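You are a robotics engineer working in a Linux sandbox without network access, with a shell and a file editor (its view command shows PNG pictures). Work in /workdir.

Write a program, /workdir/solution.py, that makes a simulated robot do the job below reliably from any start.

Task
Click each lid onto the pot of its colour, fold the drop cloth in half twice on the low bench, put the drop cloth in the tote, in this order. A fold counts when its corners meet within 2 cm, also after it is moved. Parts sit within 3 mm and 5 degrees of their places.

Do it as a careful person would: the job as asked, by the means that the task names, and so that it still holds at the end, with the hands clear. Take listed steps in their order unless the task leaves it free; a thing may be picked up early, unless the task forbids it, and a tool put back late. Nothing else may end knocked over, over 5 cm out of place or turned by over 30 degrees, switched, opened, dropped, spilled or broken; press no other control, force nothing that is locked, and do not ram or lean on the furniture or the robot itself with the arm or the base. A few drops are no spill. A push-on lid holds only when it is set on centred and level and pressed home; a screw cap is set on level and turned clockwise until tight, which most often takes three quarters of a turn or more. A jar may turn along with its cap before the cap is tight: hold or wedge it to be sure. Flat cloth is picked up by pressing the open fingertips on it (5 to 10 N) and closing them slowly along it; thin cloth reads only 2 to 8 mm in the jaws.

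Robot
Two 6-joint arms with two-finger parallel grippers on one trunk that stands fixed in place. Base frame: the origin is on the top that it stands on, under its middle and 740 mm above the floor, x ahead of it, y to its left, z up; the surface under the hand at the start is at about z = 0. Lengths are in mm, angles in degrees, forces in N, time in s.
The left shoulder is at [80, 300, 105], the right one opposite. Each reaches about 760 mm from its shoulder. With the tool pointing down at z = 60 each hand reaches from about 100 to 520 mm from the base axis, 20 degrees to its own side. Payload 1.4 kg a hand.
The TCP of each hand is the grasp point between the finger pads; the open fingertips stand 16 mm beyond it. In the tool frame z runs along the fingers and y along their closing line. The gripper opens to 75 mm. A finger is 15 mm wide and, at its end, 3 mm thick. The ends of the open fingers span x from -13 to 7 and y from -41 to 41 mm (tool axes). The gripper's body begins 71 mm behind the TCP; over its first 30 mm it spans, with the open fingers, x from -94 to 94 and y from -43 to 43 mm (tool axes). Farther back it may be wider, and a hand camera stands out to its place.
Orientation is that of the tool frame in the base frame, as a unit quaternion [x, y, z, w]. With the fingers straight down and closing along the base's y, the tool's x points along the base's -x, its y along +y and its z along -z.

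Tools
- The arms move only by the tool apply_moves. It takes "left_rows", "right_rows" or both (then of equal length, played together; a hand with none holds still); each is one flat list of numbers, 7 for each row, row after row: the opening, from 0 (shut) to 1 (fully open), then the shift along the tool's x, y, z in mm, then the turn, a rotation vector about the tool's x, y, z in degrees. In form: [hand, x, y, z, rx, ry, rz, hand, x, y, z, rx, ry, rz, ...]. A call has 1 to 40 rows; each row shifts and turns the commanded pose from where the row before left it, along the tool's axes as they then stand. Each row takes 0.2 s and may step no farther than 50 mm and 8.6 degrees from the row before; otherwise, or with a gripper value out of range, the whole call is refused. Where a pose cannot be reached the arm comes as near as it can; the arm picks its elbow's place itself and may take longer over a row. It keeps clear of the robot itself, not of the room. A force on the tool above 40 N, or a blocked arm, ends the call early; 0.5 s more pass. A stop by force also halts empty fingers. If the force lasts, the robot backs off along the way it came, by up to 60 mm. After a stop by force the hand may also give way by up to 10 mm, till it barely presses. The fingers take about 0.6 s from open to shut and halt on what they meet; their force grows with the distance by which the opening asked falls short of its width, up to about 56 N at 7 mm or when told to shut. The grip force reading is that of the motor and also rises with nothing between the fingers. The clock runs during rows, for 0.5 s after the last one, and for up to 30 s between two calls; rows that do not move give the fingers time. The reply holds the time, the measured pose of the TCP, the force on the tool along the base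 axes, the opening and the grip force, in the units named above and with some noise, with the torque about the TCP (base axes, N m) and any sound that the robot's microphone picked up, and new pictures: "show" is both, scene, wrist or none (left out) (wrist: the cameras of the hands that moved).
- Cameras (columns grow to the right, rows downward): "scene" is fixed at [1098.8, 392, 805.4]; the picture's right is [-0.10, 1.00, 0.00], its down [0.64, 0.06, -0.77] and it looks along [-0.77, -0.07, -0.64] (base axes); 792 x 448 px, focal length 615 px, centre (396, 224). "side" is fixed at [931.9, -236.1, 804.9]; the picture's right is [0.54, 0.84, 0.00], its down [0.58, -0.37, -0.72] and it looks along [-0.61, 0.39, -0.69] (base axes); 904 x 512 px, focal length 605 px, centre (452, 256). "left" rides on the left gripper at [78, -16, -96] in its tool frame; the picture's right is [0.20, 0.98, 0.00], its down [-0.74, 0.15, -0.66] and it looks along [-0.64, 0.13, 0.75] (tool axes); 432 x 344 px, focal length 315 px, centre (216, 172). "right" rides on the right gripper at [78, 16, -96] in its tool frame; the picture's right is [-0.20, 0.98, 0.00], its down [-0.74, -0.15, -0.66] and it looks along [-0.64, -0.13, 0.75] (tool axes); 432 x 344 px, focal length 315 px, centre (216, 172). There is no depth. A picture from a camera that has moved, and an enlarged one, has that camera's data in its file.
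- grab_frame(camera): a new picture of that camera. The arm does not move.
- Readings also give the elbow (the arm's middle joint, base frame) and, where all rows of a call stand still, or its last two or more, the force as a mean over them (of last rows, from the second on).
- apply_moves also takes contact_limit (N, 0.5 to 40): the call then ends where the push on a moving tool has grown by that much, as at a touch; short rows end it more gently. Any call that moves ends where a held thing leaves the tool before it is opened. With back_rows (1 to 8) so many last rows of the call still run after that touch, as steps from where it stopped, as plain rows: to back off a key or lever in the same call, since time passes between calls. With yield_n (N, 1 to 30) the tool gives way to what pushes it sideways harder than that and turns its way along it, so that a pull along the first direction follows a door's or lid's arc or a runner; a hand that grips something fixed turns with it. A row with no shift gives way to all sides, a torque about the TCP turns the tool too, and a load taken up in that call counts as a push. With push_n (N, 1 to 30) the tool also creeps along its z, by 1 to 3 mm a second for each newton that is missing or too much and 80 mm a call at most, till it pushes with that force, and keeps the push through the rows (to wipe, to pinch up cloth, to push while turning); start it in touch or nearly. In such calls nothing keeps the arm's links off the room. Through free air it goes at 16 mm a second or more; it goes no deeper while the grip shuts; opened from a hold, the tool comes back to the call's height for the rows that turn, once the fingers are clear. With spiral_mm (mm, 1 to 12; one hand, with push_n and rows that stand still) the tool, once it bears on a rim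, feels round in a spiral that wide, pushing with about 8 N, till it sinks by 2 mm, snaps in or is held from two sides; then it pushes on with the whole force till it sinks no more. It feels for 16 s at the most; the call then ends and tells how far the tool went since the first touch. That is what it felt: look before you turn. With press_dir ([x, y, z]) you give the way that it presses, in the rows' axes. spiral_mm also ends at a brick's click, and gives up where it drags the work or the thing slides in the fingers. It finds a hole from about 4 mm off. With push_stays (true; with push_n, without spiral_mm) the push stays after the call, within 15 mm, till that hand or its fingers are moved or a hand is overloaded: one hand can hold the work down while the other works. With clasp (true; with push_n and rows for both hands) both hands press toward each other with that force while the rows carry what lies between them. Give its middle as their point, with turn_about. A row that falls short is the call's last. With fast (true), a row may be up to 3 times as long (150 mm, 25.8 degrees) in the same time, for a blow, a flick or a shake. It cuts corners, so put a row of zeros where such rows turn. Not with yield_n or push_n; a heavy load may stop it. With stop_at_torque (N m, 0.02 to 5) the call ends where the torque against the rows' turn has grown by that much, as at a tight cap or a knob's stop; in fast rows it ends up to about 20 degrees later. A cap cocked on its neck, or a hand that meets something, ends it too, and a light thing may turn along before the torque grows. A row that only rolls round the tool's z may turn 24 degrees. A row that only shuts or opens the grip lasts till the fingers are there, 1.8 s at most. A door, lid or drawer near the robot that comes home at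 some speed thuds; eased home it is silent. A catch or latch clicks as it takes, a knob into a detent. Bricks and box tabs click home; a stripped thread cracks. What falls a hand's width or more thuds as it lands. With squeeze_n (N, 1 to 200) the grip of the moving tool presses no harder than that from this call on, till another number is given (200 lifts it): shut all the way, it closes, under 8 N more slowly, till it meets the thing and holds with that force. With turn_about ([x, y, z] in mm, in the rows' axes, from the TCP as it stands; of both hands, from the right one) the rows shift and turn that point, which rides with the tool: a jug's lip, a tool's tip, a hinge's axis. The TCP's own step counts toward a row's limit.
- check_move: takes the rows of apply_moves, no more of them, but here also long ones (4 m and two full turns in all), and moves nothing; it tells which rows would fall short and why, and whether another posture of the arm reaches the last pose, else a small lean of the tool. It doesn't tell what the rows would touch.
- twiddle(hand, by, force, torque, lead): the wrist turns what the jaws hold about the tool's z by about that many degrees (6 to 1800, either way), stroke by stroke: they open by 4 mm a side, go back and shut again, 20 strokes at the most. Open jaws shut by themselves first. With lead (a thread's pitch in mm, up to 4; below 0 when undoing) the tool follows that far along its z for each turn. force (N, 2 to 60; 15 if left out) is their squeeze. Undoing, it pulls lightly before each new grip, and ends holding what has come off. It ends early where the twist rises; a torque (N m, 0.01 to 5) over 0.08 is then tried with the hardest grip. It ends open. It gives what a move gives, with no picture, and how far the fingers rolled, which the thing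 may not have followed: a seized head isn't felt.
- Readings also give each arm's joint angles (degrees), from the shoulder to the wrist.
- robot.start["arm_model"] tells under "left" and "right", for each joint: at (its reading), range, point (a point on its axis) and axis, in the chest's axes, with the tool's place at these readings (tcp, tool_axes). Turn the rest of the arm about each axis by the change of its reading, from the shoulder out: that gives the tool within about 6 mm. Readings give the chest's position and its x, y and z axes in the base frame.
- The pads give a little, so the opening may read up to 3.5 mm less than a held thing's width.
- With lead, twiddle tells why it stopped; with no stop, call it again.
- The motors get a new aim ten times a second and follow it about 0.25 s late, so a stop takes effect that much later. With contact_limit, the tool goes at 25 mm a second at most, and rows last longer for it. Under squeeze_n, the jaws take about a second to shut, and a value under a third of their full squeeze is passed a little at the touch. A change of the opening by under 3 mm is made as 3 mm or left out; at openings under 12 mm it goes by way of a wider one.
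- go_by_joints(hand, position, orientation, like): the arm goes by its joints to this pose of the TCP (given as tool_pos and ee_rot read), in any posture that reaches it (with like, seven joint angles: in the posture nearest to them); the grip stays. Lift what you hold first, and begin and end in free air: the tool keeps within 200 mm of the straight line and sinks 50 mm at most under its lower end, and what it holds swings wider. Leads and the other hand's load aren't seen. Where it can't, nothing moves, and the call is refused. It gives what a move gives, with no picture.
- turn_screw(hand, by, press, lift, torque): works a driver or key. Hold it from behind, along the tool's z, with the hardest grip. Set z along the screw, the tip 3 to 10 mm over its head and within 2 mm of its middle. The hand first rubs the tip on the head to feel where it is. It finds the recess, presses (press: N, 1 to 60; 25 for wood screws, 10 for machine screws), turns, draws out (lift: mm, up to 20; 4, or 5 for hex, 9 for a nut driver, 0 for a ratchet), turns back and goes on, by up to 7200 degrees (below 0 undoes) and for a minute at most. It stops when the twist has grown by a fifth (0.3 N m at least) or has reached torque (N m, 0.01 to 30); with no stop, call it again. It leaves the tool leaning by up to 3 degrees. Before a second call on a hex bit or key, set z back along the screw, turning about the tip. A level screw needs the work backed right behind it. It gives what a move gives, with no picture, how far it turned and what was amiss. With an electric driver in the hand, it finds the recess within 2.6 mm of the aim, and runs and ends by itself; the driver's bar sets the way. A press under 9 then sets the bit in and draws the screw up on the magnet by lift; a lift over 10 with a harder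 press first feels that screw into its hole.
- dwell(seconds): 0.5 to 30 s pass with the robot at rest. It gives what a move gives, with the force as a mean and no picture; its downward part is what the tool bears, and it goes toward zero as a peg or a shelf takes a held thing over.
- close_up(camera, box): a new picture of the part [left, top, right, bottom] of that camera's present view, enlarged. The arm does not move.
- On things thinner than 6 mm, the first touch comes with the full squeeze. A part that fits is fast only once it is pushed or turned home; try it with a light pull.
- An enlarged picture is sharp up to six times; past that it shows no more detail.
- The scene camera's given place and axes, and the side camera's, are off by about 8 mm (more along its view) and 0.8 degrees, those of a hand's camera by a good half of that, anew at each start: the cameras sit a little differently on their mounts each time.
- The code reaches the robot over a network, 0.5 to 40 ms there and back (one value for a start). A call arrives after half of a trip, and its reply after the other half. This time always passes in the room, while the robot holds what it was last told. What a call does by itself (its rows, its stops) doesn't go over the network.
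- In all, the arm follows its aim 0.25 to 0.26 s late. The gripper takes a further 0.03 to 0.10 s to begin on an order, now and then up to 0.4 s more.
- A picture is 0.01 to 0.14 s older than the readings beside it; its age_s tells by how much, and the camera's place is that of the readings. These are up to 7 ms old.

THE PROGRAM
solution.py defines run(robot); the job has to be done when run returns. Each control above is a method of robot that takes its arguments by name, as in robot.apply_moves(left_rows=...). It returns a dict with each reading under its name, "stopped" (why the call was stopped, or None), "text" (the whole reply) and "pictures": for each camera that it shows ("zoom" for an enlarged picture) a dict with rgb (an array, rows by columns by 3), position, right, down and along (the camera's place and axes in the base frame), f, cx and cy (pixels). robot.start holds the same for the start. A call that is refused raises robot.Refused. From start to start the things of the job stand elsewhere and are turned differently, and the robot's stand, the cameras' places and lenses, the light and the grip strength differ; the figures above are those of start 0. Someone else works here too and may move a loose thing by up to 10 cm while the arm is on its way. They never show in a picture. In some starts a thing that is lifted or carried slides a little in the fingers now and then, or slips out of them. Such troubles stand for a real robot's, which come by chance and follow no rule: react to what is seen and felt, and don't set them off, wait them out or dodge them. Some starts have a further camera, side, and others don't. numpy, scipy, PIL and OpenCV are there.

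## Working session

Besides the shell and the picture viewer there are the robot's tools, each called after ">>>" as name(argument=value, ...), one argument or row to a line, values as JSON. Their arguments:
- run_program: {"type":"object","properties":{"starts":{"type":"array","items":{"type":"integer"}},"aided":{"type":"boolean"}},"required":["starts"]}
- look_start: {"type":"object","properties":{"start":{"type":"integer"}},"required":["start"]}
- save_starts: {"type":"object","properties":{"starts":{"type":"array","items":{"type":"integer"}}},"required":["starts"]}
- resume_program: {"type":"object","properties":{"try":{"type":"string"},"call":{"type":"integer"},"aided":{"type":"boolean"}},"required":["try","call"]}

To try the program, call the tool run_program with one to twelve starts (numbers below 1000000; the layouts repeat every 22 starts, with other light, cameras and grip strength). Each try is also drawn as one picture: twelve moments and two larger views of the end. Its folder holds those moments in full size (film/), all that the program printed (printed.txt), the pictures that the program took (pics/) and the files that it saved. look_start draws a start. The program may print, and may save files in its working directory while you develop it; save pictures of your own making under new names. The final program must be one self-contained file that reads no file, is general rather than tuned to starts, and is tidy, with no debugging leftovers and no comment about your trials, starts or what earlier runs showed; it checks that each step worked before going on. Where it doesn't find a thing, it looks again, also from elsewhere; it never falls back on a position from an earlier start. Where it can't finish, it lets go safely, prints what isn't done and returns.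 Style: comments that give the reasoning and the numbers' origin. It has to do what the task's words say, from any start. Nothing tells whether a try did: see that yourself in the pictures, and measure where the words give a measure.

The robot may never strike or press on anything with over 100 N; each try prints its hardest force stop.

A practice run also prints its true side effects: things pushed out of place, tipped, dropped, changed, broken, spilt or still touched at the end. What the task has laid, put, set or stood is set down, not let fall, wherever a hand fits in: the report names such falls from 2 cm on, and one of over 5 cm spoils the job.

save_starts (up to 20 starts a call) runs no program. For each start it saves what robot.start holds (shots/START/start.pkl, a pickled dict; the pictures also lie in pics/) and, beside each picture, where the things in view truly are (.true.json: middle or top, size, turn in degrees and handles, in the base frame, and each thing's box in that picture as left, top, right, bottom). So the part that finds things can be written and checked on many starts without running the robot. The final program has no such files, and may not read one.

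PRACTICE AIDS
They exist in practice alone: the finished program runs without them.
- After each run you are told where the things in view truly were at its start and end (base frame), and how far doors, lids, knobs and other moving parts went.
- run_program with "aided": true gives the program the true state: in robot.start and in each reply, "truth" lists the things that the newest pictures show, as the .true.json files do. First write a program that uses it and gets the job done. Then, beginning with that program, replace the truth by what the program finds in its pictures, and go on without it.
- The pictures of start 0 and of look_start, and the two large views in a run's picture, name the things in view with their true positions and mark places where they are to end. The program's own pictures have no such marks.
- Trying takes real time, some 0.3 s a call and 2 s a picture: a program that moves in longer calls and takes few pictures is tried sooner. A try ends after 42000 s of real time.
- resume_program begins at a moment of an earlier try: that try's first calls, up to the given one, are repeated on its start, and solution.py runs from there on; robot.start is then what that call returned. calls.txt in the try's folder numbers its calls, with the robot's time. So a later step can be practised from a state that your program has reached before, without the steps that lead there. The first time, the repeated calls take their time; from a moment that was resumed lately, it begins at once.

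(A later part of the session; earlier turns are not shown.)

```bash
cd /workdir; PYTHONPATH=. python3 - <<'E'
from sub import *
between('i_fold.py','HALF_LONG = ','def fit_edge','''HALF_LONG = LONG / 2 - 4  # the bend takes up a little
# A hanging edge digs in and rolls under, unless it is dragged for about 100 mm while it barely
# bears on the bench. The hands' way for that: ahead of where the edge comes to lie, and up from
# where it just touches.
DRAG_WAY = ((-85, 8), (115, -52))
# For the second fold the hands lift the far side and so drag the near one toward them, to about
# this far from where the far side lay. There the far hand reaches it.
DRAGGED = 190.0


''')
between('i_fold.py','class Folder(Spreader):','    def carry_edge(','''class Folder(Spreader):
    # A frame's origin is the far hand's corner of an edge; the rest of the cloth lies ahead.

    def inward(self, arm, frame):
        """The bisector of the edge's corner on this arm's side."""
        return frame.yaw + (1 if arm is self.far else -1) * frame.side * np.pi / 4

    def corner_of(self, arm, frame, width):
        return Corner(frame(0, width * (arm is self.near)), self.inward(arm, frame))

    def frame_of(self, corners):
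        """The frame whose edge runs between these two corners, and that edge's length."""
        far, near, side = corners[self.far].place, corners[self.near].place, self.near.side
        return Frames(at_height(far, 0), heading(near - far) - side * np.pi / 2, side), norm(near - far)

    def side_of(self, frame):
        """The frame of the far side of the cloth that is folded once."""
        return Frames(frame(HALF_LONG), frame.yaw + frame.side * np.pi / 2, frame.side)

    def fence(self, arm, frame, span):
        """The way from this hand to the other one on an edge."""
        return frame(0, span if arm is self.far else -span) - frame(0)

    def strain_at_corner(self, arm, frames, width, pinch, **options):
        corner = self.corner_of(arm, frames, width)
        return self.strain_at_bench(arm, pinch.place(corner), corner.inward + pinch.yaw, spread=15,
                                    opening=pinch.opening, alone=True, **options)[0]

    def strain_at_edge(self, frames):
        return sum(self.strain_at_corner(arm, frames, SHORT, nip(1, frames.side), both_ways=True,
                                         fence=self.fence(arm, frames, SHORT - 20)) for arm in self.arms)

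    def strain_of_both_folds(self, frames):
        side = self.side_of(frames)
        # At the end of the second fold the far arm is stretched, and the near one cramped.
        far, near = (norm((side(DRAGGED - 17, across) - arm.base)[..., :2])
                     for arm, across in ((self.far, 17), (self.near, HALF_LONG - 17)))
        return (self.strain_at_edge(frames) + shortfall(-far, -600, -690) / 8 + shortfall(near, 260, 195) / 8
                + sum(self.strain_at_corner(arm, side, HALF_LONG, nip(2, -side.side)) for arm in self.arms))

    def plan_fold(self):
        """The frame in which the cloth's lower edge is to lie."""
        def lying(f):
            rooms = [np.min([self.room(f(ahead, across)) for across in np.linspace(0, SHORT, 4)], 0)
                     for ahead in (DRAG_WAY[0][0], -10, LONG / 4, LONG / 2 + 30)]
            return (shortfall(rooms[0], 30, -5) + sum(shortfall(room, 50, 5) for room in rooms[1:])) / 6

        def holding(f):
            return sum(self.strain_aloft(arm, f(ahead, across, up))
                       for arm, across in ((self.far, 22), (self.near, SHORT - 22))
                       for ahead, up in ((DRAG_WAY[0][0], LONG - 20), (0.54 * LONG, 0.45 * LONG)))

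        def folding(f):
            return sum(self.strain_of_both_folds(Frames(f(ahead), f.yaw, f.side)) for ahead in (-10, 15)) / 2

        return cheapest(self.frames(np.arange(-50, 31, 5)), lying, holding, folding)

''')
sub('i_fold.py','''            self.follow({arm: path if np.isfinite(path).all() else joint_line(arm.q, q[best])})''',
'''            self.follow({arm: path if arm.room_in_joints(path).min() > 0 else joint_line(arm.q, q[best])})''')
between('i_fold.py','    def take_stack(','    # -- into the tote','''    def take_stack(self, arm, corner, pinch, **options):
        """Pinches all the layers at a corner that lies about there. Gives the corner as seen."""
        for _ in range(4):
            tool, chart = self.approach(arm, corner, pinch, **options)
            seen = chart.stack(corner, 40)
            if not seen:
                self.set_jaws({arm: JAW})
                shot = self.look_at(arm, corner.place, corner.inward, self.drapes(50))
                corner = shot and self.chart(shot, corner.place, 170).stack(corner, 105) or corner
            elif norm(seen.place - corner.place) > 25:
                corner = seen
            elif self.close_on(arm, seen, pinch, tool):
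                keep(self, self.hand_shot(arm), 'shut')
                return seen
        raise Trouble("a corner of the cloth is not to be had")

    def find_lower_corners(self, frame, width, span):
        """The hands creep back toward the lower edge till their cameras have its corners."""
        found = {}
        for ahead, up in ((60, 38), (35, 25), (15, 25)):
            self.carry_edge(frame, width, span, [(ahead, up)], speed=80)
            for arm in self.arms:
                expected = self.corner_of(arm, frame, width)
                chart = self.chart(self.hand_shot(arm), expected.place, 90, 0.75)
                corners = [c for c in chart.corners(expected.place, 55, expected.inward, 24 * DEG)
                           if c.square and c.flat]
                note('lower', arm.name, expected.place, corners)
                if corners:
                    found[arm] = corners[0]
            if len(found) == 2:
                break
        return found

    def span_of(self, width):
        """The hands' distance when they hold an edge of this width."""
        return width - sum(arm.hold.inset[0] for arm in self.arms)

    def double_over(self, frame, width, sags, strain):
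        """Brings the held edge over the lower one. Gives that one's corners, if they lie flat
        and where the strain of what follows is low. sags: how much lower each hand must go."""
        arms, span, hang = (self.far, self.near), self.span_of(width), LONG - 11
        wishes = {arm: self.plan_touch(arm, frame(25, (width + side * span) / 2),
                                       self.inward(arm, frame) + arm.hold.yaw, alone=True,
                                       fence=self.fence(arm, frame, span))
                  for arm, side in zip(arms, (-1, 1))}
        aimed, lower, least = frame, {}, strain(frame)[0]
        for attempt in range(7):
            if self.near.tip[2] < 300:
                self.carry_edge(aimed, width, span - 15, [(60, 120), (130, 0.75 * hang), (20, hang + 30)],
                                wishes=wishes, speed=180)
            laid = self.lay_lower_half(aimed, width, span, hang, sags, wishes)
            if not laid:
                continue
            if max(norm(laid(0, at) - frame(0, at)) for at in (0, width)) < 50 + 10 * attempt:
                # Held cloth hangs straight down, so the hands must stay lower than they are
                # ahead, or the bend rolls too far.
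                self.carry_edge(laid, width, span, [(0.5 * hang, 0.43 * hang), (0.3 * hang, 0.22 * hang)],
                                speed=130)
                lower = self.find_lower_corners(laid, width, span)
                if len(lower) == 2:
                    laid = self.frame_of(lower)[0]
                    note('strain', strain(laid)[0], 'planned', least)
                    if strain(laid)[0] < least + 10 * (1 + attempt):
                        return lower
            # A side that hangs short touches late, and so lands too far ahead.
            ahead, across = np.transpose([frame.measure(laid(0, at)) - [0, at] for at in (0, width)])
            note('laid', ahead, across, 'sags', sags)
            sags = np.clip(sags + 0.75 * ahead, -20, 85)
            aimed = Frames(aimed(0, -across.mean()), frame.yaw, frame.side)
        # A hold that is twisted after all folds its side of the cloth over.
        for arm in arms:
            arm.hold.fit &= arm in lower
        return None

    def change_ends(self, lower):
        """The hands put their worn holds down and nip the lower corners. Gives their distance."""
        frame, width = self.frame_of(lower)
        self.carry_edge(frame, width, self.span_of(width), [(130, 80), (145, 30)], speed=130)
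        self.let_go(self.arms)
        see(self, 'put')
        taken = {arm: self.take_stack(arm, lower[arm], nip(1, frame.side), spread=15, both_ways=True,
                                      fence=self.fence(arm, frame, width - 20))
                 for arm in (self.far, self.near)}
        see(self, 'nipped')
        return self.frame_of(taken)[1]

    def set_down_on(self, lower):
        """Lets the held corners go onto these."""
        tips = {arm: c.place + turn(2, c.inward) @ arm.hold.inset + 7 * UP for arm, c in lower.items()}
        self.carry({arm: [tip + 6 * UP, tip + 2 * UP] for arm, tip in tips.items()}, speed=50, rest=1)
        for arm, tip in tips.items():
            self.settle(arm, tip, 2, 3)
            note('placed', arm.name, arm.tip - tip, 'yaw off', wrap(yaw_of(arm.pose[1]) - lower[arm].inward - arm.hold.yaw) / DEG)
            keep(self, self.hand_shot(arm))
        see(self, 'placed')
        self.let_go(self.arms, 45)
        see(self, 'folded')
        for arm, corner in lower.items():
            top = self.chart(self.hand_shot(arm), corner.place, 100, 0.75).top_corner(corner)
            note('gap', arm.name, 'top at', top, 'lower', corner.place)
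        self.carry({arm: [at_height(arm.tip, 110)] for arm in self.arms})

    def fold_once(self):
        frame = self.plan_fold()
        for _ in range(3):
            self.take_short_edge()
            save(self, 'short')
            lower = self.fold_held(frame)
            if lower:
                return lower
        raise Trouble("the cloth's lower edge does not lie flat")

    def fold_held(self, frame):
        # Cloth leaves a raised hand upward and loops over, which takes up some 30 mm.
        lower = self.double_over(frame, SHORT, np.full(2, 30.0), self.strain_at_edge)
        if lower:
            width = self.change_ends(lower)
            self.width = width
            save(self, 'nipped')
            lower = self.double_over(frame, width, np.full(2, 30.0), self.strain_of_both_folds)
        if lower:
            self.set_down_on(lower)
            self.lower = lower
            save(self, 'once')
        return lower

    # -- the second fold ------------------------------------------------------

    def upright(self, arm, tip, yaw, last, beside=None, fence=None):
        """The posture for the fingertips at this place and about this yaw that tilts the hand
        least, and keeps off the other arm's posture or behind a fence."""
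        off, tilt, way = grid(np.array([0, -15, 15]), np.arange(0, 61, 6), np.arange(0, 360, 20))
        tools = (from_rotvec(np.cross(along(way * DEG), UP) * tilt[:, None] * DEG)
                 @ tool_axes(yaw + off * DEG))
        q = arm.for_tip(tip, tools)
        cost = (np.abs(off) / 5 + tilt / 8 + shortfall(arm.room_in_joints(q) / DEG, 14, 5) / 2
                + np.nan_to_num(norm(q - last)) / (30 * DEG))
        if fence is not None:
            cost += shortfall(norm(fence) - self.bulge(arm, tools, fence, 10), 90, 40) / 8
        good = np.isfinite(cost)
        q, cost = q[good], cost[good]
        if good.any():
            cost += shortfall(self.clearance(arm, q, 30, touch=30), 20, 5) / 3
            if beside is not None:
                cost += shortfall(self.gap_between(arm, q, beside), 35, 5) / 3
        if not np.isfinite(cost).any():
            raise Trouble(f"the {arm.name} hand finds no room over the cloth")
        return q[cost.argmin()]

    def plan_turn(self, side, span, stops):
        """Both arms' postures for the held side at these places: ahead, up, and how much of the
        turn is done. A nip stays untwisted if the hand makes a quarter turn as the cloth goes over."""
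        far, near = self.far, self.near
        postures = {arm: [arm.q] for arm in (far, near)}
        for ahead, up, turned in stops:
            yaws = {arm: self.inward(arm, side) + 2 * turned * (side.yaw - self.inward(arm, side))
                    - side.side * np.pi / 2 for arm in postures}
            postures[far].append(self.upright(far, side(ahead, 23, up), yaws[far], postures[far][-1],
                                              fence=self.fence(far, side, span)))
            postures[near].append(self.upright(near, side(ahead, 23 + span, up), yaws[near],
                                               postures[near][-1], beside=postures[far][-1]))
        return postures

    def turn_over(self, side, span, stops, speed=100):
        paths = {arm: through(postures, 10) for arm, postures in self.plan_turn(side, span, stops).items()}
        note('turn', stops[-1], 'gap', self.gap_between(self.far, paths[self.far], paths[self.near]).min(), [np.arccos(-a.forward(paths[a][9::10])[1][:, 2, 2]) / DEG for a in paths])
        if not self.follow(paths, speed, rest=1):
            raise Trouble(f"the cloth was not carried through: {self.stop}")

    def take_side(self, side):
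        """Nips the far side's two corners: the open ones first, since the other pinch draws at
        the cloth and could part them."""
        far, near, pinch = self.far, self.near, nip(2, -side.side)
        self.among(self.drapes(50), lambda: self.park(side(0, HALF_LONG)[None], [far]))
        corners = {arm: self.corner_of(arm, side, HALF_LONG) for arm in self.arms}
        corners[near] = self.take_stack(near, corners[near], pinch, spread=15)
        place = pinch.place(corners[far])
        tool = self.plan_touch(far, place, corners[far].inward + pinch.yaw, spread=15,
                               opening=pinch.opening, alone=True)
        aside = self.upright(near, near.tip + 12 * UP, yaw_of(near.pose[1]), near.q,
                             beside=far.for_tip(place + 20 * UP, tool))
        self.follow({near: joint_line(near.q, aside)}, 80)
        corners[far] = self.take_stack(far, corners[far], pinch, spread=15)
        return corners

''')
between('f_hands.py','''            spheres, fence = arm.hand_bulk(opening), np.atleast_2d(fence)[:, None]''','''        rows, best =''','''            fence = np.atleast_2d(fence)[:, None]
            cost += shortfall(norm(fence) / 2 - self.bulge(arm, tools, fence, opening), 32, 20) / 2
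''')
sub('f_hands.py','''    def strain_aloft(self''','''    @staticmethod
    def bulge(arm, tools, way, opening):
        """How far the hand stands out beyond its fingertips in this direction."""
        spheres = arm.hand_bulk(opening)
        return ((unit(way)[..., None, :] @ tools)[..., 0, :] @ (spheres[:, :3] - TIP).T
                + spheres[:, 3]).max(-1)

    def strain_aloft(self''')
E
cat > dev/lay.py <<'E'
# synthetic states for all layouts
from pl import *
import lib,copy,types
from lib import *
LAY=pickle.load(open('layouts.pkl','rb'))
def layout(n,kind=None):
    m=state('049_start4',kind or lib.Folder,'once')
    b,t,yaw=LAY[n];b=np.array([b[0],b[1],0.])
    for k in ('middle','near'): m.__dict__.pop(k,None)
    m.board=b;m.lid_side=np.array([0,-1.,0])
    m.pots={c:Pot(c,b+[dx,36,12],Pot.GIVE) for c,dx in zip('abcd',(-100,-33,33,100))}
    m.capped={c:Lid(c,at_height(p.place,47),Lid.GIVE) for c,p in m.pots.items()};m.lids={}
    m.tote=Tote('blue',np.array([t[0],t[1],0.]),Tote.GIVE,(yaw-90)*DEG);m.things=m.bodies
    for a in m.arms: a.errors.value[:]=0;a.local[:]=0;a.slack=0;a.hold=None
    return m
E
cat > dev/pl9.py <<'E'
from lay import *
lib.note=lambda *a:None
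for n in map(int,sys.argv[1:] or range(22)):
    m=layout(n);t=time.time();far,near=m.far,m.near
    try: f=m.plan_fold()
    except Trouble as e: print(n,e);continue
    side=m.side_of(f);p=nip(2,-side.side)
    print(n,'origin',f.origin,'yaw %.0f'%(f.yaw/DEG),'strain %.0f'%m.strain_of_both_folds(f)[0],'t %.0f'%(time.time()-t),'r',[int(norm((side(DRAGGED-17,ac)-a.base)[:2])) for a,ac in ((far,17),(near,220))],end=' ')
    try:
        for a in (near,far):
            c=m.corner_of(a,side,HALF_LONG);tool=m.plan_touch(a,p.place(c),c.inward+p.yaw,spread=15,opening=41,alone=True);a.reading=a.for_tip(p.place(c),tool)
        near.reading=m.upright(near,near.tip+12*UP,yaw_of(near.pose[1]),near.q,beside=far.for_tip(far.tip+20*UP,far.pose[1]))
        E=DRAGGED
        P=m.plan_turn(side,HALF_LONG-48,[(15,50,0),(-10,110,.1),(-30,175,.25),(E-150,115,.55),(E-95,60,.85),(E-55,35,1),(E-17,12,1)])
        paths={a:through(P[a],10) for a in P}
        print('gap %.0f'%m.gap_between(far,paths[far],paths[near]).min(),[str(np.arccos(-a.forward(np.array(P[a]))[1][:,2,2])/DEG) for a in P],[int(m.clearance(a,paths[a],10,touch=30).min()) for a in P])
    except Trouble as e: print(e)
E
python3 build.py exp/e3.py; cd dev; grep -n "^HUES" ../src/*.py; python3 pl9.py 0 4 15 13 17 6 1
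```

```text
../src/c_sight.py:9:HUES = {"red": (358, 22, 0.40), "yellow": (52, 11, 0.55),
0 the arms find no room for the cloth
4 origin [210. 171.   0.] yaw -50 strain 2 t 0 r [592, 294] the right hand finds no room over the cloth
15 the arms find no room for the cloth
13 origin [210. 233.   0.] yaw -50 strain 9 t 1 r [637, 294] the right hand finds no room over the cloth
17 origin [210. 121.   0.] yaw -20 strain 15 t 0 r [656, 225] gap 30 ['[20. 18. 24. 30. 24. 24. 30. 36.]', '[18. 24. 24. 30. 36. 36. 30. 24.]'] [28, 35]
6 origin [250. -65.   0.] yaw 20 strain 18 t 0 r [641, 275] gap 29 ['[20. 18. 24. 30. 24. 24. 24. 30.]', '[24. 24. 24. 30. 36. 36. 36. 36.]'] [24, 39]
1 origin [230. -54.   0.] yaw 30 strain 1 t 1 r [595, 289] gap 32 ['[10. 12. 12. 24. 18. 12. 18. 24.]', '[18. 24. 30. 30. 36. 30. 18. 12.]'] [32, 41]
```

```bash
cd /workdir; PYTHONPATH=. python3 - <<'E'
from sub import *
between('i_fold.py','    def strain_of_both_folds','    def carry_edge(','''    def strain_at_end(self, frames):
        """At the end of the second fold the far arm is stretched and its wrist wound up, and the
        near arm is cramped."""
        side = self.side_of(frames)
        far, near = ((side(DRAGGED - 17, across) - arm.base)[..., :2]
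                     for arm, across in ((self.far, 17), (self.near, HALF_LONG - 17)))
        roll = np.abs(wrap(heading(far) - frames.yaw + frames.side * np.pi / 4)) / DEG
        return (shortfall(-norm(far), -600, -700) / 8 + shortfall(norm(near), 260, 195) / 8
                + shortfall(-roll, -100, -150) / 4)

    def strain_of_both_folds(self, frames):
        side = self.side_of(frames)
        return self.strain_at_edge(frames) + self.strain_at_end(frames) + sum(
            self.strain_at_corner(arm, side, HALF_LONG, nip(2, -side.side)) for arm in self.arms)

    def plan_fold(self):
        """The frame in which the cloth's lower edge is to lie."""
        def lying(f):
            rooms = [np.min([self.room(f(ahead, across)) for across in np.linspace(0, SHORT, 4)], 0)
                     for ahead in (DRAG_WAY[0][0], -10, LONG / 4, LONG / 2)]
            return ((shortfall(rooms[0], 30, -5) + sum(shortfall(room, 50, 25) for room in rooms[1:])) / 5
                    + self.strain_at_end(f))

        def holding(f):
            return sum(self.strain_aloft(arm, f(ahead, across, up))
                       for arm, across in ((self.far, 22), (self.near, SHORT - 22))
                       for ahead, up in ((DRAG_WAY[0][0], LONG - 20), (0.54 * LONG, 0.45 * LONG)))

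        def folding(f):
            return sum(self.strain_of_both_folds(Frames(f(ahead), f.yaw, f.side))
                       for ahead in (-10, 15)) / 2 - self.strain_at_end(f)

        return cheapest(self.frames(np.arange(-45, 46, 5), 10), lying, holding, folding)

''')
sub('h_spread.py','''    def frames(self, yaws):
        x, y, yaw = grid(np.arange(130, 620, 20.0), self.middle[1] + np.arange(-400, 401, 20),''','''    def frames(self, yaws, step=20.0):
        x, y, yaw = grid(np.arange(130, 620, step), self.middle[1] + np.arange(-400, 401, step),''')
sub('i_fold.py','grid(np.array([0, -15, 15]), np.arange(0, 61, 6)','grid(np.arange(-45, 46, 15), np.arange(0, 61, 6)')
E
python3 build.py exp/e3.py; cd dev; python3 pl9.py
```

```text
0 origin [220. 160.   0.] yaw -20 strain 31 t 1 r [692, 234] gap 20 ['[30. 30. 30. 36. 36. 36. 42. 48.]', '[24. 18. 18. 18. 30. 18. 18. 18.]'] [14, 28]
1 origin [230. -54.   0.] yaw 35 strain 6 t 3 r [581, 304] gap 26 ['[10.  6. 12. 24. 12. 12. 12. 18.]', '[18. 30. 24. 24. 36. 30. 30. 36.]'] [35, 39]
2 origin [240. -52.   0.] yaw 30 strain 6 t 2 r [601, 299] gap 34 ['[10. 12. 12. 24. 18. 12. 18. 18.]', '[18. 30. 30. 30. 36. 30. 18. 30.]'] [35, 39]
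3 origin [220.  80.   0.] yaw -20 strain 11 t 1 r [631, 242] gap 29 ['[15. 18. 18. 24. 24. 24. 24. 30.]', '[18. 24. 24. 30. 36. 36. 30. 24.]'] [30, 39]
4 origin [250.  71.   0.] yaw -20 strain 11 t 1 r [646, 273] gap 29 ['[20. 18. 24. 30. 30. 24. 30. 30.]', '[18. 24. 24. 30. 36. 36. 24. 36.]'] [35, 39]
5 origin [230. -61.   0.] yaw 35 strain 8 t 2 r [586, 301] gap 26 ['[ 5.  6. 12. 24. 12. 12. 18. 24.]', '[18. 30. 24. 24. 36. 30. 30. 24.]'] [35, 39]
6 origin [310. -35.   0.] yaw 15 strain 22 t 1 r [674, 326] gap 31 ['[30. 30. 36. 42. 42. 36. 36. 42.]', '[30. 18. 18. 30. 42. 36. 42. 42.]'] [11, 35]
7 origin [210. 128.   0.] yaw -20 strain 18 t 1 r [661, 224] gap 20 ['[20. 24. 24. 30. 30. 24. 30. 36.]', '[18. 18. 24. 30. 30. 42. 48. 36.]'] [30, 23]
8 origin [310. -37.   0.] yaw 15 strain 23 t 1 r [675, 325] gap 31 ['[30. 30. 36. 42. 42. 36. 36. 42.]', '[30. 18. 18. 30. 42. 36. 42. 42.]'] [10, 35]
9 origin [220. 160.   0.] yaw -20 strain 31 t 1 r [692, 234] gap 20 ['[30. 30. 30. 36. 36. 36. 42. 48.]', '[24. 18. 18. 18. 30. 18. 18. 18.]'] [14, 28]
10 origin [240. -54.   0.] yaw 30 strain 6 t 2 r [602, 299] gap 34 ['[10. 12. 12. 24. 18. 12. 18. 24.]', '[18. 30. 30. 30. 36. 30. 18. 36.]'] [35, 38]
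11 origin [210. 132.   0.] yaw -35 strain 10 t 1 r [620, 264] gap 27 ['[10. 12. 12. 24. 18. 18. 24. 24.]', '[18. 24. 30. 24. 30. 24. 18. 30.]'] [35, 31]
12 origin [210. 135.   0.] yaw -35 strain 10 t 1 r [622, 264] gap 27 ['[10. 12. 12. 24. 18. 18. 24. 30.]', '[18. 24. 30. 24. 30. 24. 18. 18.]'] [30, 29]
13 origin [250. 133.   0.] yaw -20 strain 19 t 1 r [691, 264] gap 26 ['[30. 30. 30. 36. 36. 36. 36. 42.]', '[18. 18. 18. 24. 36. 30. 36. 36.]'] [25, 37]
14 origin [260. -22.   0.] yaw 30 strain 4 t 3 r [598, 329] gap 34 ['[10. 12. 18. 24. 18. 12. 18. 24.]', '[18. 30. 24. 30. 36. 30. 24. 24.]'] [34, 40]
15 origin [210. 152.   0.] yaw -15 strain 27 t 1 r [694, 210] gap 14 ['[30. 30. 30. 42. 42. 36. 36. 42.]', '[18. 18. 18. 18. 24. 36. 24. 42.]'] [23, 21]
16 origin [210. 100.   0.] yaw -35 strain 7 t 1 r [597, 270] gap 27 ['[10.  6. 12. 24. 18. 12. 18. 24.]', '[18. 30. 24. 24. 30. 24. 30. 30.]'] [35, 40]
17 origin [210. 121.   0.] yaw -20 strain 19 t 1 r [656, 225] gap 30 ['[20. 18. 24. 30. 24. 24. 30. 36.]', '[18. 24. 24. 30. 36. 36. 30. 24.]'] [28, 35]
18 origin [200. 131.   0.] yaw -20 strain 19 t 1 r [658, 214] gap 30 ['[20. 18. 24. 30. 24. 24. 30. 36.]', '[18. 24. 24. 24. 36. 36. 30. 24.]'] [28, 21]
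19 origin [180.  73.   0.] yaw -35 strain 8 t 1 r [557, 250] gap 29 ['[10.  6. 12. 18. 12.  6.  6. 12.]', '[18. 30. 24. 30. 30. 24. 30. 30.]'] [35, 39]
20 origin [260. -36.   0.] yaw 30 strain 5 t 3 r [607, 324] gap 31 ['[10. 12. 18. 24. 18. 18. 24. 24.]', '[18. 30. 24. 30. 36. 30. 12. 18.]'] [34, 39]
21 origin [220. 162.   0.] yaw -20 strain 29 t 1 r [694, 234] gap 24 ['[30. 30. 30. 36. 36. 36. 42. 48.]', '[24. 18. 18. 24. 30. 30. 18. 18.]'] [14, 22]
```

```bash
cd /workdir; PYTHONPATH=. python3 - <<'E'
from sub import *
sub('i_fold.py','''    # -- into the tote''','''    def fold_again(self, lower):
        far, near = self.far, self.near
        frame, length = self.frame_of(lower)
        corners = self.take_side(self.side_of(frame))
        width = norm(corners[far].place - corners[near].place)
        side, span = self.frame_of(corners)[0], width - 48
        see(self, 'side %d' % width)
        self.turn_over(side, span, [(35, 45, 0)])
        for arm in self.arms: keep(self, self.hand_shot(arm), 'raised')
        self.turn_over(side, span, [(0, 110, 0.1), (-30, length - 160, 0.25)])
        see(self, 'dragged')
        end = DRAGGED
        self.turn_over(side, span, [(end - 150, 115, 0.55), (end - 100, 62, 0.85)])
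        see(self, 'over')
        self.side, self.span, self.width = side, span, width
        for arm in self.arms: keep(self, self.hand_shot(arm), 'over')
        save(self, 'over')

    # -- into the tote''')
E
cat > exp/f1.py <<'E'
def main(robot):
    m=load(robot,'044_start4',Folder,'short');m.take(robot.start)
    for a in m.arms: a.low[2]=-57*DEG
    lower=m.fold_held(m.plan_fold())
    m.fold_again(lower)
E
cat exp/f1.py | sh mk.sh; ls runs/044_start4
```

```text
calls.txt
film
film.png
kept.pkl
notes.txt
pics
printed.txt
replies.pkl
short.pkl
solution.py
state.pkl
```

>>> resume_program(
  try="044_start4",
  call=514,
  aided=true,
)

```text
start 4: the program ran to its end; ended at 1109 s after 179 calls; force stops 0; side effects: drop cloth is still touched; picture: runs/061_start4/film.png
truly, at the start (base frame, mm): pot lid middle [443.0, -173.0, 19.0], turned 68.0 degrees; pot lid middle [553.0, -191.0, 19.0], turned 103.0 degrees; pot lid middle [295.0, -189.0, 19.0], turned 90.0 degrees; pot lid middle [365.0, -215.0, 19.0], turned -74.0 degrees; drop cloth middle [460.0, 177.0, 26.0], its own corners [[374.0, 268.0, 1.0], [449.0, 180.0, 1.0], [391.0, 42.0, 1.0], [525.0, 179.0, 1.0]], 17% lying open; low bench top [250.0, 230.0, 0.0], turned 90.0 degrees; tote top [398.0, 597.0, 4.0], turned 105.0 degrees; paint pot board middle [415.0, -135.0, 9.0], turned 90.0 degrees; paint pot strip middle [415.0, -99.0, 33.0], turned 90.0 degrees; tote middle [398.0, 597.0, 30.0], turned 105.0 degrees
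truly, at the end (base frame, mm): pot lid middle [443.0, -173.0, 19.0], turned 68.0 degrees; pot lid middle [553.0, -191.0, 19.0], turned 103.0 degrees; pot lid middle [295.0, -189.0, 19.0], turned 90.0 degrees; pot lid middle [365.0, -215.0, 19.0], turned -74.0 degrees; drop cloth middle [354.0, 129.0, 12.0], its own corners [[309.0, 283.0, 8.0], [277.0, 167.0, 82.0], [288.0, 170.0, 66.0], [310.0, 286.0, 1.0]], 29% lying open; low bench top [250.0, 230.0, 0.0], turned 90.0 degrees; tote top [398.0, 597.0, 4.0], turned 105.0 degrees; paint pot strip middle [415.0, -99.0, 33.0], turned 90.0 degrees; paint pot board middle [415.0, -135.0, 9.0], turned 90.0 degrees; tote middle [398.0, 597.0, 30.0], turned 105.0 degrees
saved nipped after own call 47
saved once after own call 145
saved over after own call 179
```

```bash
cd /workdir; grep -v carry runs/061_start4/notes.txt | cut -c1-220
```

```text
0:    ! 839.70 None ['taken']
0: frame [230.  105.9   0. ] -30.00 cost 19.80
3: ## hang t=844 [[318, 449, 19], [191, 136, 24], [159, 149, 456], [303, 414, 462]] sides [337 433 301 444] [('l', 3, 12, 2.0, 'F'), ('r', 2, 21, 2.0, 'F')]
4: look back right 14.38 0.74 150 20 -25
6: look back left 33.75 0.00 60 0 35
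8: ## half t=853 [[371, 402, 1], [226, 80, 1], [463, -13, 231], [601, 250, 215]] sides [353 343 297 348] [('l', 3, 8, 2.0, 'F'), ('r', 2, 24, 2.0, 'F')]
8: fit 19.77 2 [219.5 104.    0. ] [3.5 4.6 0. ] -25.00
11: lower left [359.  403.1   1. ] []
12: lower right [219.5 104.    1. ] []
14: lower left [359.  403.1   1. ] [Corner([367.6 402. ] in -69 angle 90 straight 1.00 hems [ 9.3 11.2])]
15: lower right [219.5 104.    1. ] [Corner([226.8  78.6] in 24 angle 90 straight 1.00 hems [10.4  8.8])]
15: strain 0.50 planned 0.50
20: ## put t=873 [[370, 402, 1], [225, 81, 1], [342, 33, 12], [483, 330, 7]] sides [352 126 328 134] []
23: stack 0.99 Corner([221.9  85. ] in 25 angle 90 straight 0.00 hems [9.3 6.7]) expected [226.8  78.6   1. ]
23: pinch right Corner([221.9  85. ] in 25 angle 90 straight 0.00 hems [9.3 6.7]) yaw -246.10 lean 10.00
27: pressed [-0.9  1.5  4.9] [-0.4, -0.8, 8.0] level -2.44
29: shut [2.8 2.6 6.1] 1.70 58.80
33: stack 0.35 Corner([380.8 395.6] in -82 angle 90 straight 0.00 hems [-0.  -0.1]) expected [367.6 402.    1. ]
36: stack 0.92 Corner([358.6 398.8] in -68 angle 90 straight 0.00 hems [4.4 5.5]) expected [367.6 402.    1. ]
39: stack 0.53 Corner([360.6 397.6] in -71 angle 90 straight 0.00 hems [8.5 8.9]) expected [358.6 398.8   1. ]
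39: pinch left Corner([360.6 397.6] in -71 angle 90 straight 0.00 hems [8.5 8.9]) yaw 21.58 lean 10.00
42: pressed [-3.9 -1.6 -2.9] [-0.3, -1.1, 7.8] level -2.00
44: shut [-2.8 -5.8 -1.9] 1.70 59.20
47: ## nipped t=916 [[366, 381, 1], [236, 96, 16], [336, 35, 13], [468, 337, 7]] sides [313 117 329 111] [('l', 0, 4, 1.7, 'r'), ('r', 1, 8, 1.7, 'r')]
51: ## hang t=924 [[313, 421, 468], [163, 165, 470], [203, 130, 1], [356, 437, 15]] sides [296 472 343 455] [('l', 0, 4, 1.7, 'r'), ('r', 1, 11, 1.4, 'r')]
52: look back right 14.73 0.74 150 30 -25
54: look back left 33.75 0.00 60 0 35
56: ## half t=930 [[611, 253, 209], [461, -5, 212], [224, 108, 1], [367, 423, 4]] sides [298 336 345 361] [('l', 0, 3, 1.7, 'r'), ('r', 1, 12, 1.4, 'r')]
56: fit 19.55 1 [169.3 152.6   0. ] [0. 0. 0.] -32.00
56: laid [-76. -64.] [10.1  9.9] sags [30. 30.]
60: ## hang t=939 [[307, 414, 515], [158, 158, 517], [173, 132, 30], [353, 424, 47]] sides [296 487 343 470] [('l', 0, 5, 1.7, 'r'), ('r', 1, 12, 1.4, 'r')]
61: look back right 15.71 0.70 150 10 -35
63: look back left 34.25 0.00 60 0 45
65: ## half t=946 [[607, 246, 260], [453, -7, 265], [230, 83, 4], [400, 387, 1]] sides [296 354 348 360] [('l', 0, 4, 1.7, 'r'), ('r', 1, 13, 1.4, 'r')]
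65: fit 19.88 3 [234.9  89.7   0. ] [4. 4. 0.] -28.67
68: lower left [398.9 389.7   1. ] []
69: lower right [234.9  89.7   1. ] [Corner([222.4  88. ] in 13 angle 84 straight 1.00 hems [10.6  3.1])]
71: lower left [398.9 389.7   1. ] []
72: lower right [234.9  89.7   1. ] [Corner([223.   88.6] in 13 angle 85 straight 1.00 hems [10.7  4.6])]
74: lower left [398.9 389.7   1. ] []
75: lower right [234.9  89.7   1. ] [Corner([224.1  86.4] in 14 angle 85 straight 1.00 hems [11.5  5.7])]
75: laid [12.3  4.4] [-11.6 -11.7] sags [-20. -18.]
79: ## hang t=968 [[314, 427, 514], [167, 167, 506], [203, 149, 19], [367, 447, 46]] sides [298 488 341 471] [('l', 0, 5, 1.7, 'r'), ('r', 1, 11, 1.4, 'r')]
80: look back right 15.71 0.70 150 10 -35
82: look back left 34.25 0.00 60 0 45
84: ## half t=975 [[611, 255, 257], [458, 5, 252], [215, 110, 4], [392, 411, 1]] sides [293 362 349 371] [('l', 0, 4, 1.7, 'r'), ('r', 1, 13, 1.4, 'r')]
84: fit 18.37 5 [218.8 118.9   0. ] [2.7 5.2 0. ] -30.40
87: lower left [391.9 413.8   1. ] []
88: lower right [218.8 118.9   1. ] [Corner([206.8 115.5] in 11 angle 83 straight 1.00 hems [11.  4.])]
90: lower left [391.9 413.8   1. ] []
91: lower right [218.8 118.9   1. ] [Corner([207.2 116.2] in 11 angle 84 straight 1.00 hems [10.5  5.3])]
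93: lower left [391.9 413.8   1. ] []
94: lower right [218.8 118.9   1. ] [Corner([209.3 113.8] in 12 angle 85 straight 1.00 hems [10.1  5.2])]
94: laid [-16.2 -13.8] [5.7 5.7] sags [-10.8 -14.8]
98: ## hang t=997 [[305, 421, 521], [160, 161, 517], [176, 143, 28], [356, 437, 52]] sides [297 489 345 472] [('l', 0, 6, 1.7, 'r'), ('r', 1, 12, 1.4, 'r')]
99: look back right 15.71 0.70 150 10 -35
101: look back left 34.25 0.00 60 0 45
103: ## half t=1005 [[610, 250, 262], [455, 1, 262], [230, 89, 5], [399, 393, 1]] sides [293 352 347 364] [('l', 0, 5, 1.7, 'r'), ('r', 1, 14, 1.4, 'r')]
103: fit 18.65 2 [236.3  94.8   0. ] [1.2 2.2 0. ] -28.00
106: lower left [396.8 396.7   1. ] []
107: lower right [236.3  94.8   1. ] [Corner([221.4  95.9] in 11 angle 84 straight 1.00 hems [10.7  4.3])]
109: lower left [396.8 396.7   1. ] []
110: lower right [236.3  94.8   1. ] [Corner([222.9  95.5] in 12 angle 85 straight 1.00 hems [10.1  5.9])]
112: lower left [396.8 396.7   1. ] []
113: lower right [236.3  94.8   1. ] [Corner([224.5  93.7] in 13 angle 87 straight 1.00 hems [12.4  6.3])]
113: laid [11. -1.] [-6.5 -6.7] sags [-20. -20.]
117: ## hang t=1026 [[315, 426, 517], [165, 168, 506], [196, 157, 17], [368, 450, 49]] sides [298 490 341 471] [('l', 0, 5, 1.7, 'r'), ('r', 1, 12, 1.4, 'r')]
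118: look back right 15.71 0.70 150 10 -35
120: look back left 34.25 0.00 60 0 45
122: ## half t=1034 [[612, 257, 261], [457, 5, 257], [225, 106, 6], [393, 411, 1]] sides [295 356 348 373] [('l', 0, 5, 1.7, 'r'), ('r', 1, 13, 1.4, 'r')]
122: fit 19.56 1 [230.3 114.5   0. ] [0. 0. 0.] -28.00
125: lower left [390.8 416.4   1. ] []
126: lower right [230.3 114.5   1. ] [Corner([215.8 113.1] in 10 angle 83 straight 1.00 hems [10.6  4.3])]
128: lower left [390.8 416.4   1. ] [Corner([394.4 417.3] in -78 angle 85 straight 0.67 hems [9.4 8.5])]
129: lower right [230.3 114.5   1. ] [Corner([217.3 112.7] in 12 angle 84 straight 1.00 hems [11.3  4.7])]
129: strain 9.79 planned 8.92
133: placed right [0.1 1.2 1.3] yaw off 3.26
135: placed left [-1.1 -1.2  1.1] yaw off 2.27
138: ## placed t=1055 [[399, 391, 11], [243, 121, 19], [220, 108, 3], [393, 416, 1]] sides [311  30 353  27] [('l', 0, 5, 1.7, 'r'), ('r', 1, 10, 1.4, 'r')]
142: ## folded t=1058 [[391, 415, 8], [231, 112, 7], [221, 108, 3], [392, 416, 1]] sides [342  11 352   7] []
143: top 3.90 3.90 0.00
143: gap right top at [201.3 109.7   1. ] lower [217.3 112.7   1. ]
144: top 2.35 2.35 0.00
144: gap left top at [386.4 424.3   1. ] lower [394.4 417.3   1. ]
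149: stack 1.00 Corner([219.9 105.7] in 16 angle 90 straight 0.00 hems [-0.2  9.4]) expected [217.3 112.7   1. ]
149: pinch left Corner([219.9 105.7] in 16 angle 90 straight 0.00 hems [-0.2  9.4]) yaw -75.18 lean 10.00
152: pressed [-2.   3.1  0.7] [0.6, 0.5, 11.1] level 4.03
154: shut [2.8 4.5 1.2] 2.40 51.50
159: stack 0.85 Corner([423.2 -17.4] in 107 angle 90 straight 0.00 hems [0.9 9.4]) expected [421.4  -5.9   1. ]
159: pinch right Corner([423.2 -17.4] in 107 angle 90 straight 0.00 hems [0.9 9.4]) yaw 14.82 lean 10.00
163: pressed [2.6 1.8 1.8] [-2.3, -0.4, 7.3] level 4.73
165: shut [1.4 4.8 3.1] 1.70 59.00
168: ## side 237 t=1097 [[387, 398, 8], [228, 116, 33], [234, 112, 16], [388, 401, 1]] sides [324  18 327   7] [('l', 2, 1, 2.4, 'r'), ('r', 2, 219, 1.7, 'r')]
168: turn (35, 45, 0) gap 43.44 [array([12.]), array([30.])]
171: turn (-30, np.float64(192.2400138234533), 0.25) gap 34.93 [array([12., 24.]), array([30., 24.])]
174: ## dragged t=1103 [[310, 283, 8], [220, 76, 212], [224, 70, 196], [311, 287, 1]] sides [304  17 304   8] [('l', 2, 3, 2.4, 'r'), ('r', 2, 189, 1.7, 'r')]
174: turn (90.0, 62, 0.85) gap 22.67 [array([18., 12.]), array([36., 30.])]
177: ## over t=1108 [[309, 283, 8], [277, 167, 82], [288, 170, 66], [310, 286, 1]] sides [141  19 134   7] [('l', 2, 4, 2.4, 'r'), ('r', 2, 190, 1.4, 'r')]
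```

```bash
cd /workdir; ls; wc -l src/*.py; cat exp/f1.py; cat mk.sh; cat build.py
```

```text
bak
build.py
dev
exp
mk.sh
pics
runs
shots
solution.py
src
start0
sub.py
truth.py
view
   312 src/a_core.py
   271 src/b_motion.py
   382 src/c_sight.py
   383 src/d_survey.py
   248 src/e_lids.py
   213 src/f_hands.py
   216 src/g_chart.py
   494 src/h_spread.py
   401 src/i_fold.py
  2920 total
def main(robot):
    m=load(robot,'044_start4',Folder,'short');m.take(robot.start)
    for a in m.arms: a.low[2]=-57*DEG
    lower=m.fold_held(m.plan_fold())
    m.fold_again(lower)
cd /workdir; cat exp/util.py - > exp/_x.py; python3 build.py exp/_x.py
import sys,glob,re
src=''.join(open(f).read() for f in sorted(glob.glob('/workdir/src/[a-y]_*.py')))
open('/workdir/dev/lib.py','w').write(src+'\ndef note(*a): print(*a)\ndef keep(*a): pass\ndef see(*a): pass\n')
if len(sys.argv)>1:
    open('/workdir/solution.py','w').write(src+'\n\n'+open('/workdir/dev/devtools.py').read()+'\n\n'+open(sys.argv[1]).read())
else:
    src+=open(glob.glob('/workdir/src/z_*.py')[0]).read()
    open('/workdir/solution.py','w').write(re.sub(r'(?m)^ *(note|keep|see)\(.*\n','',src))
```

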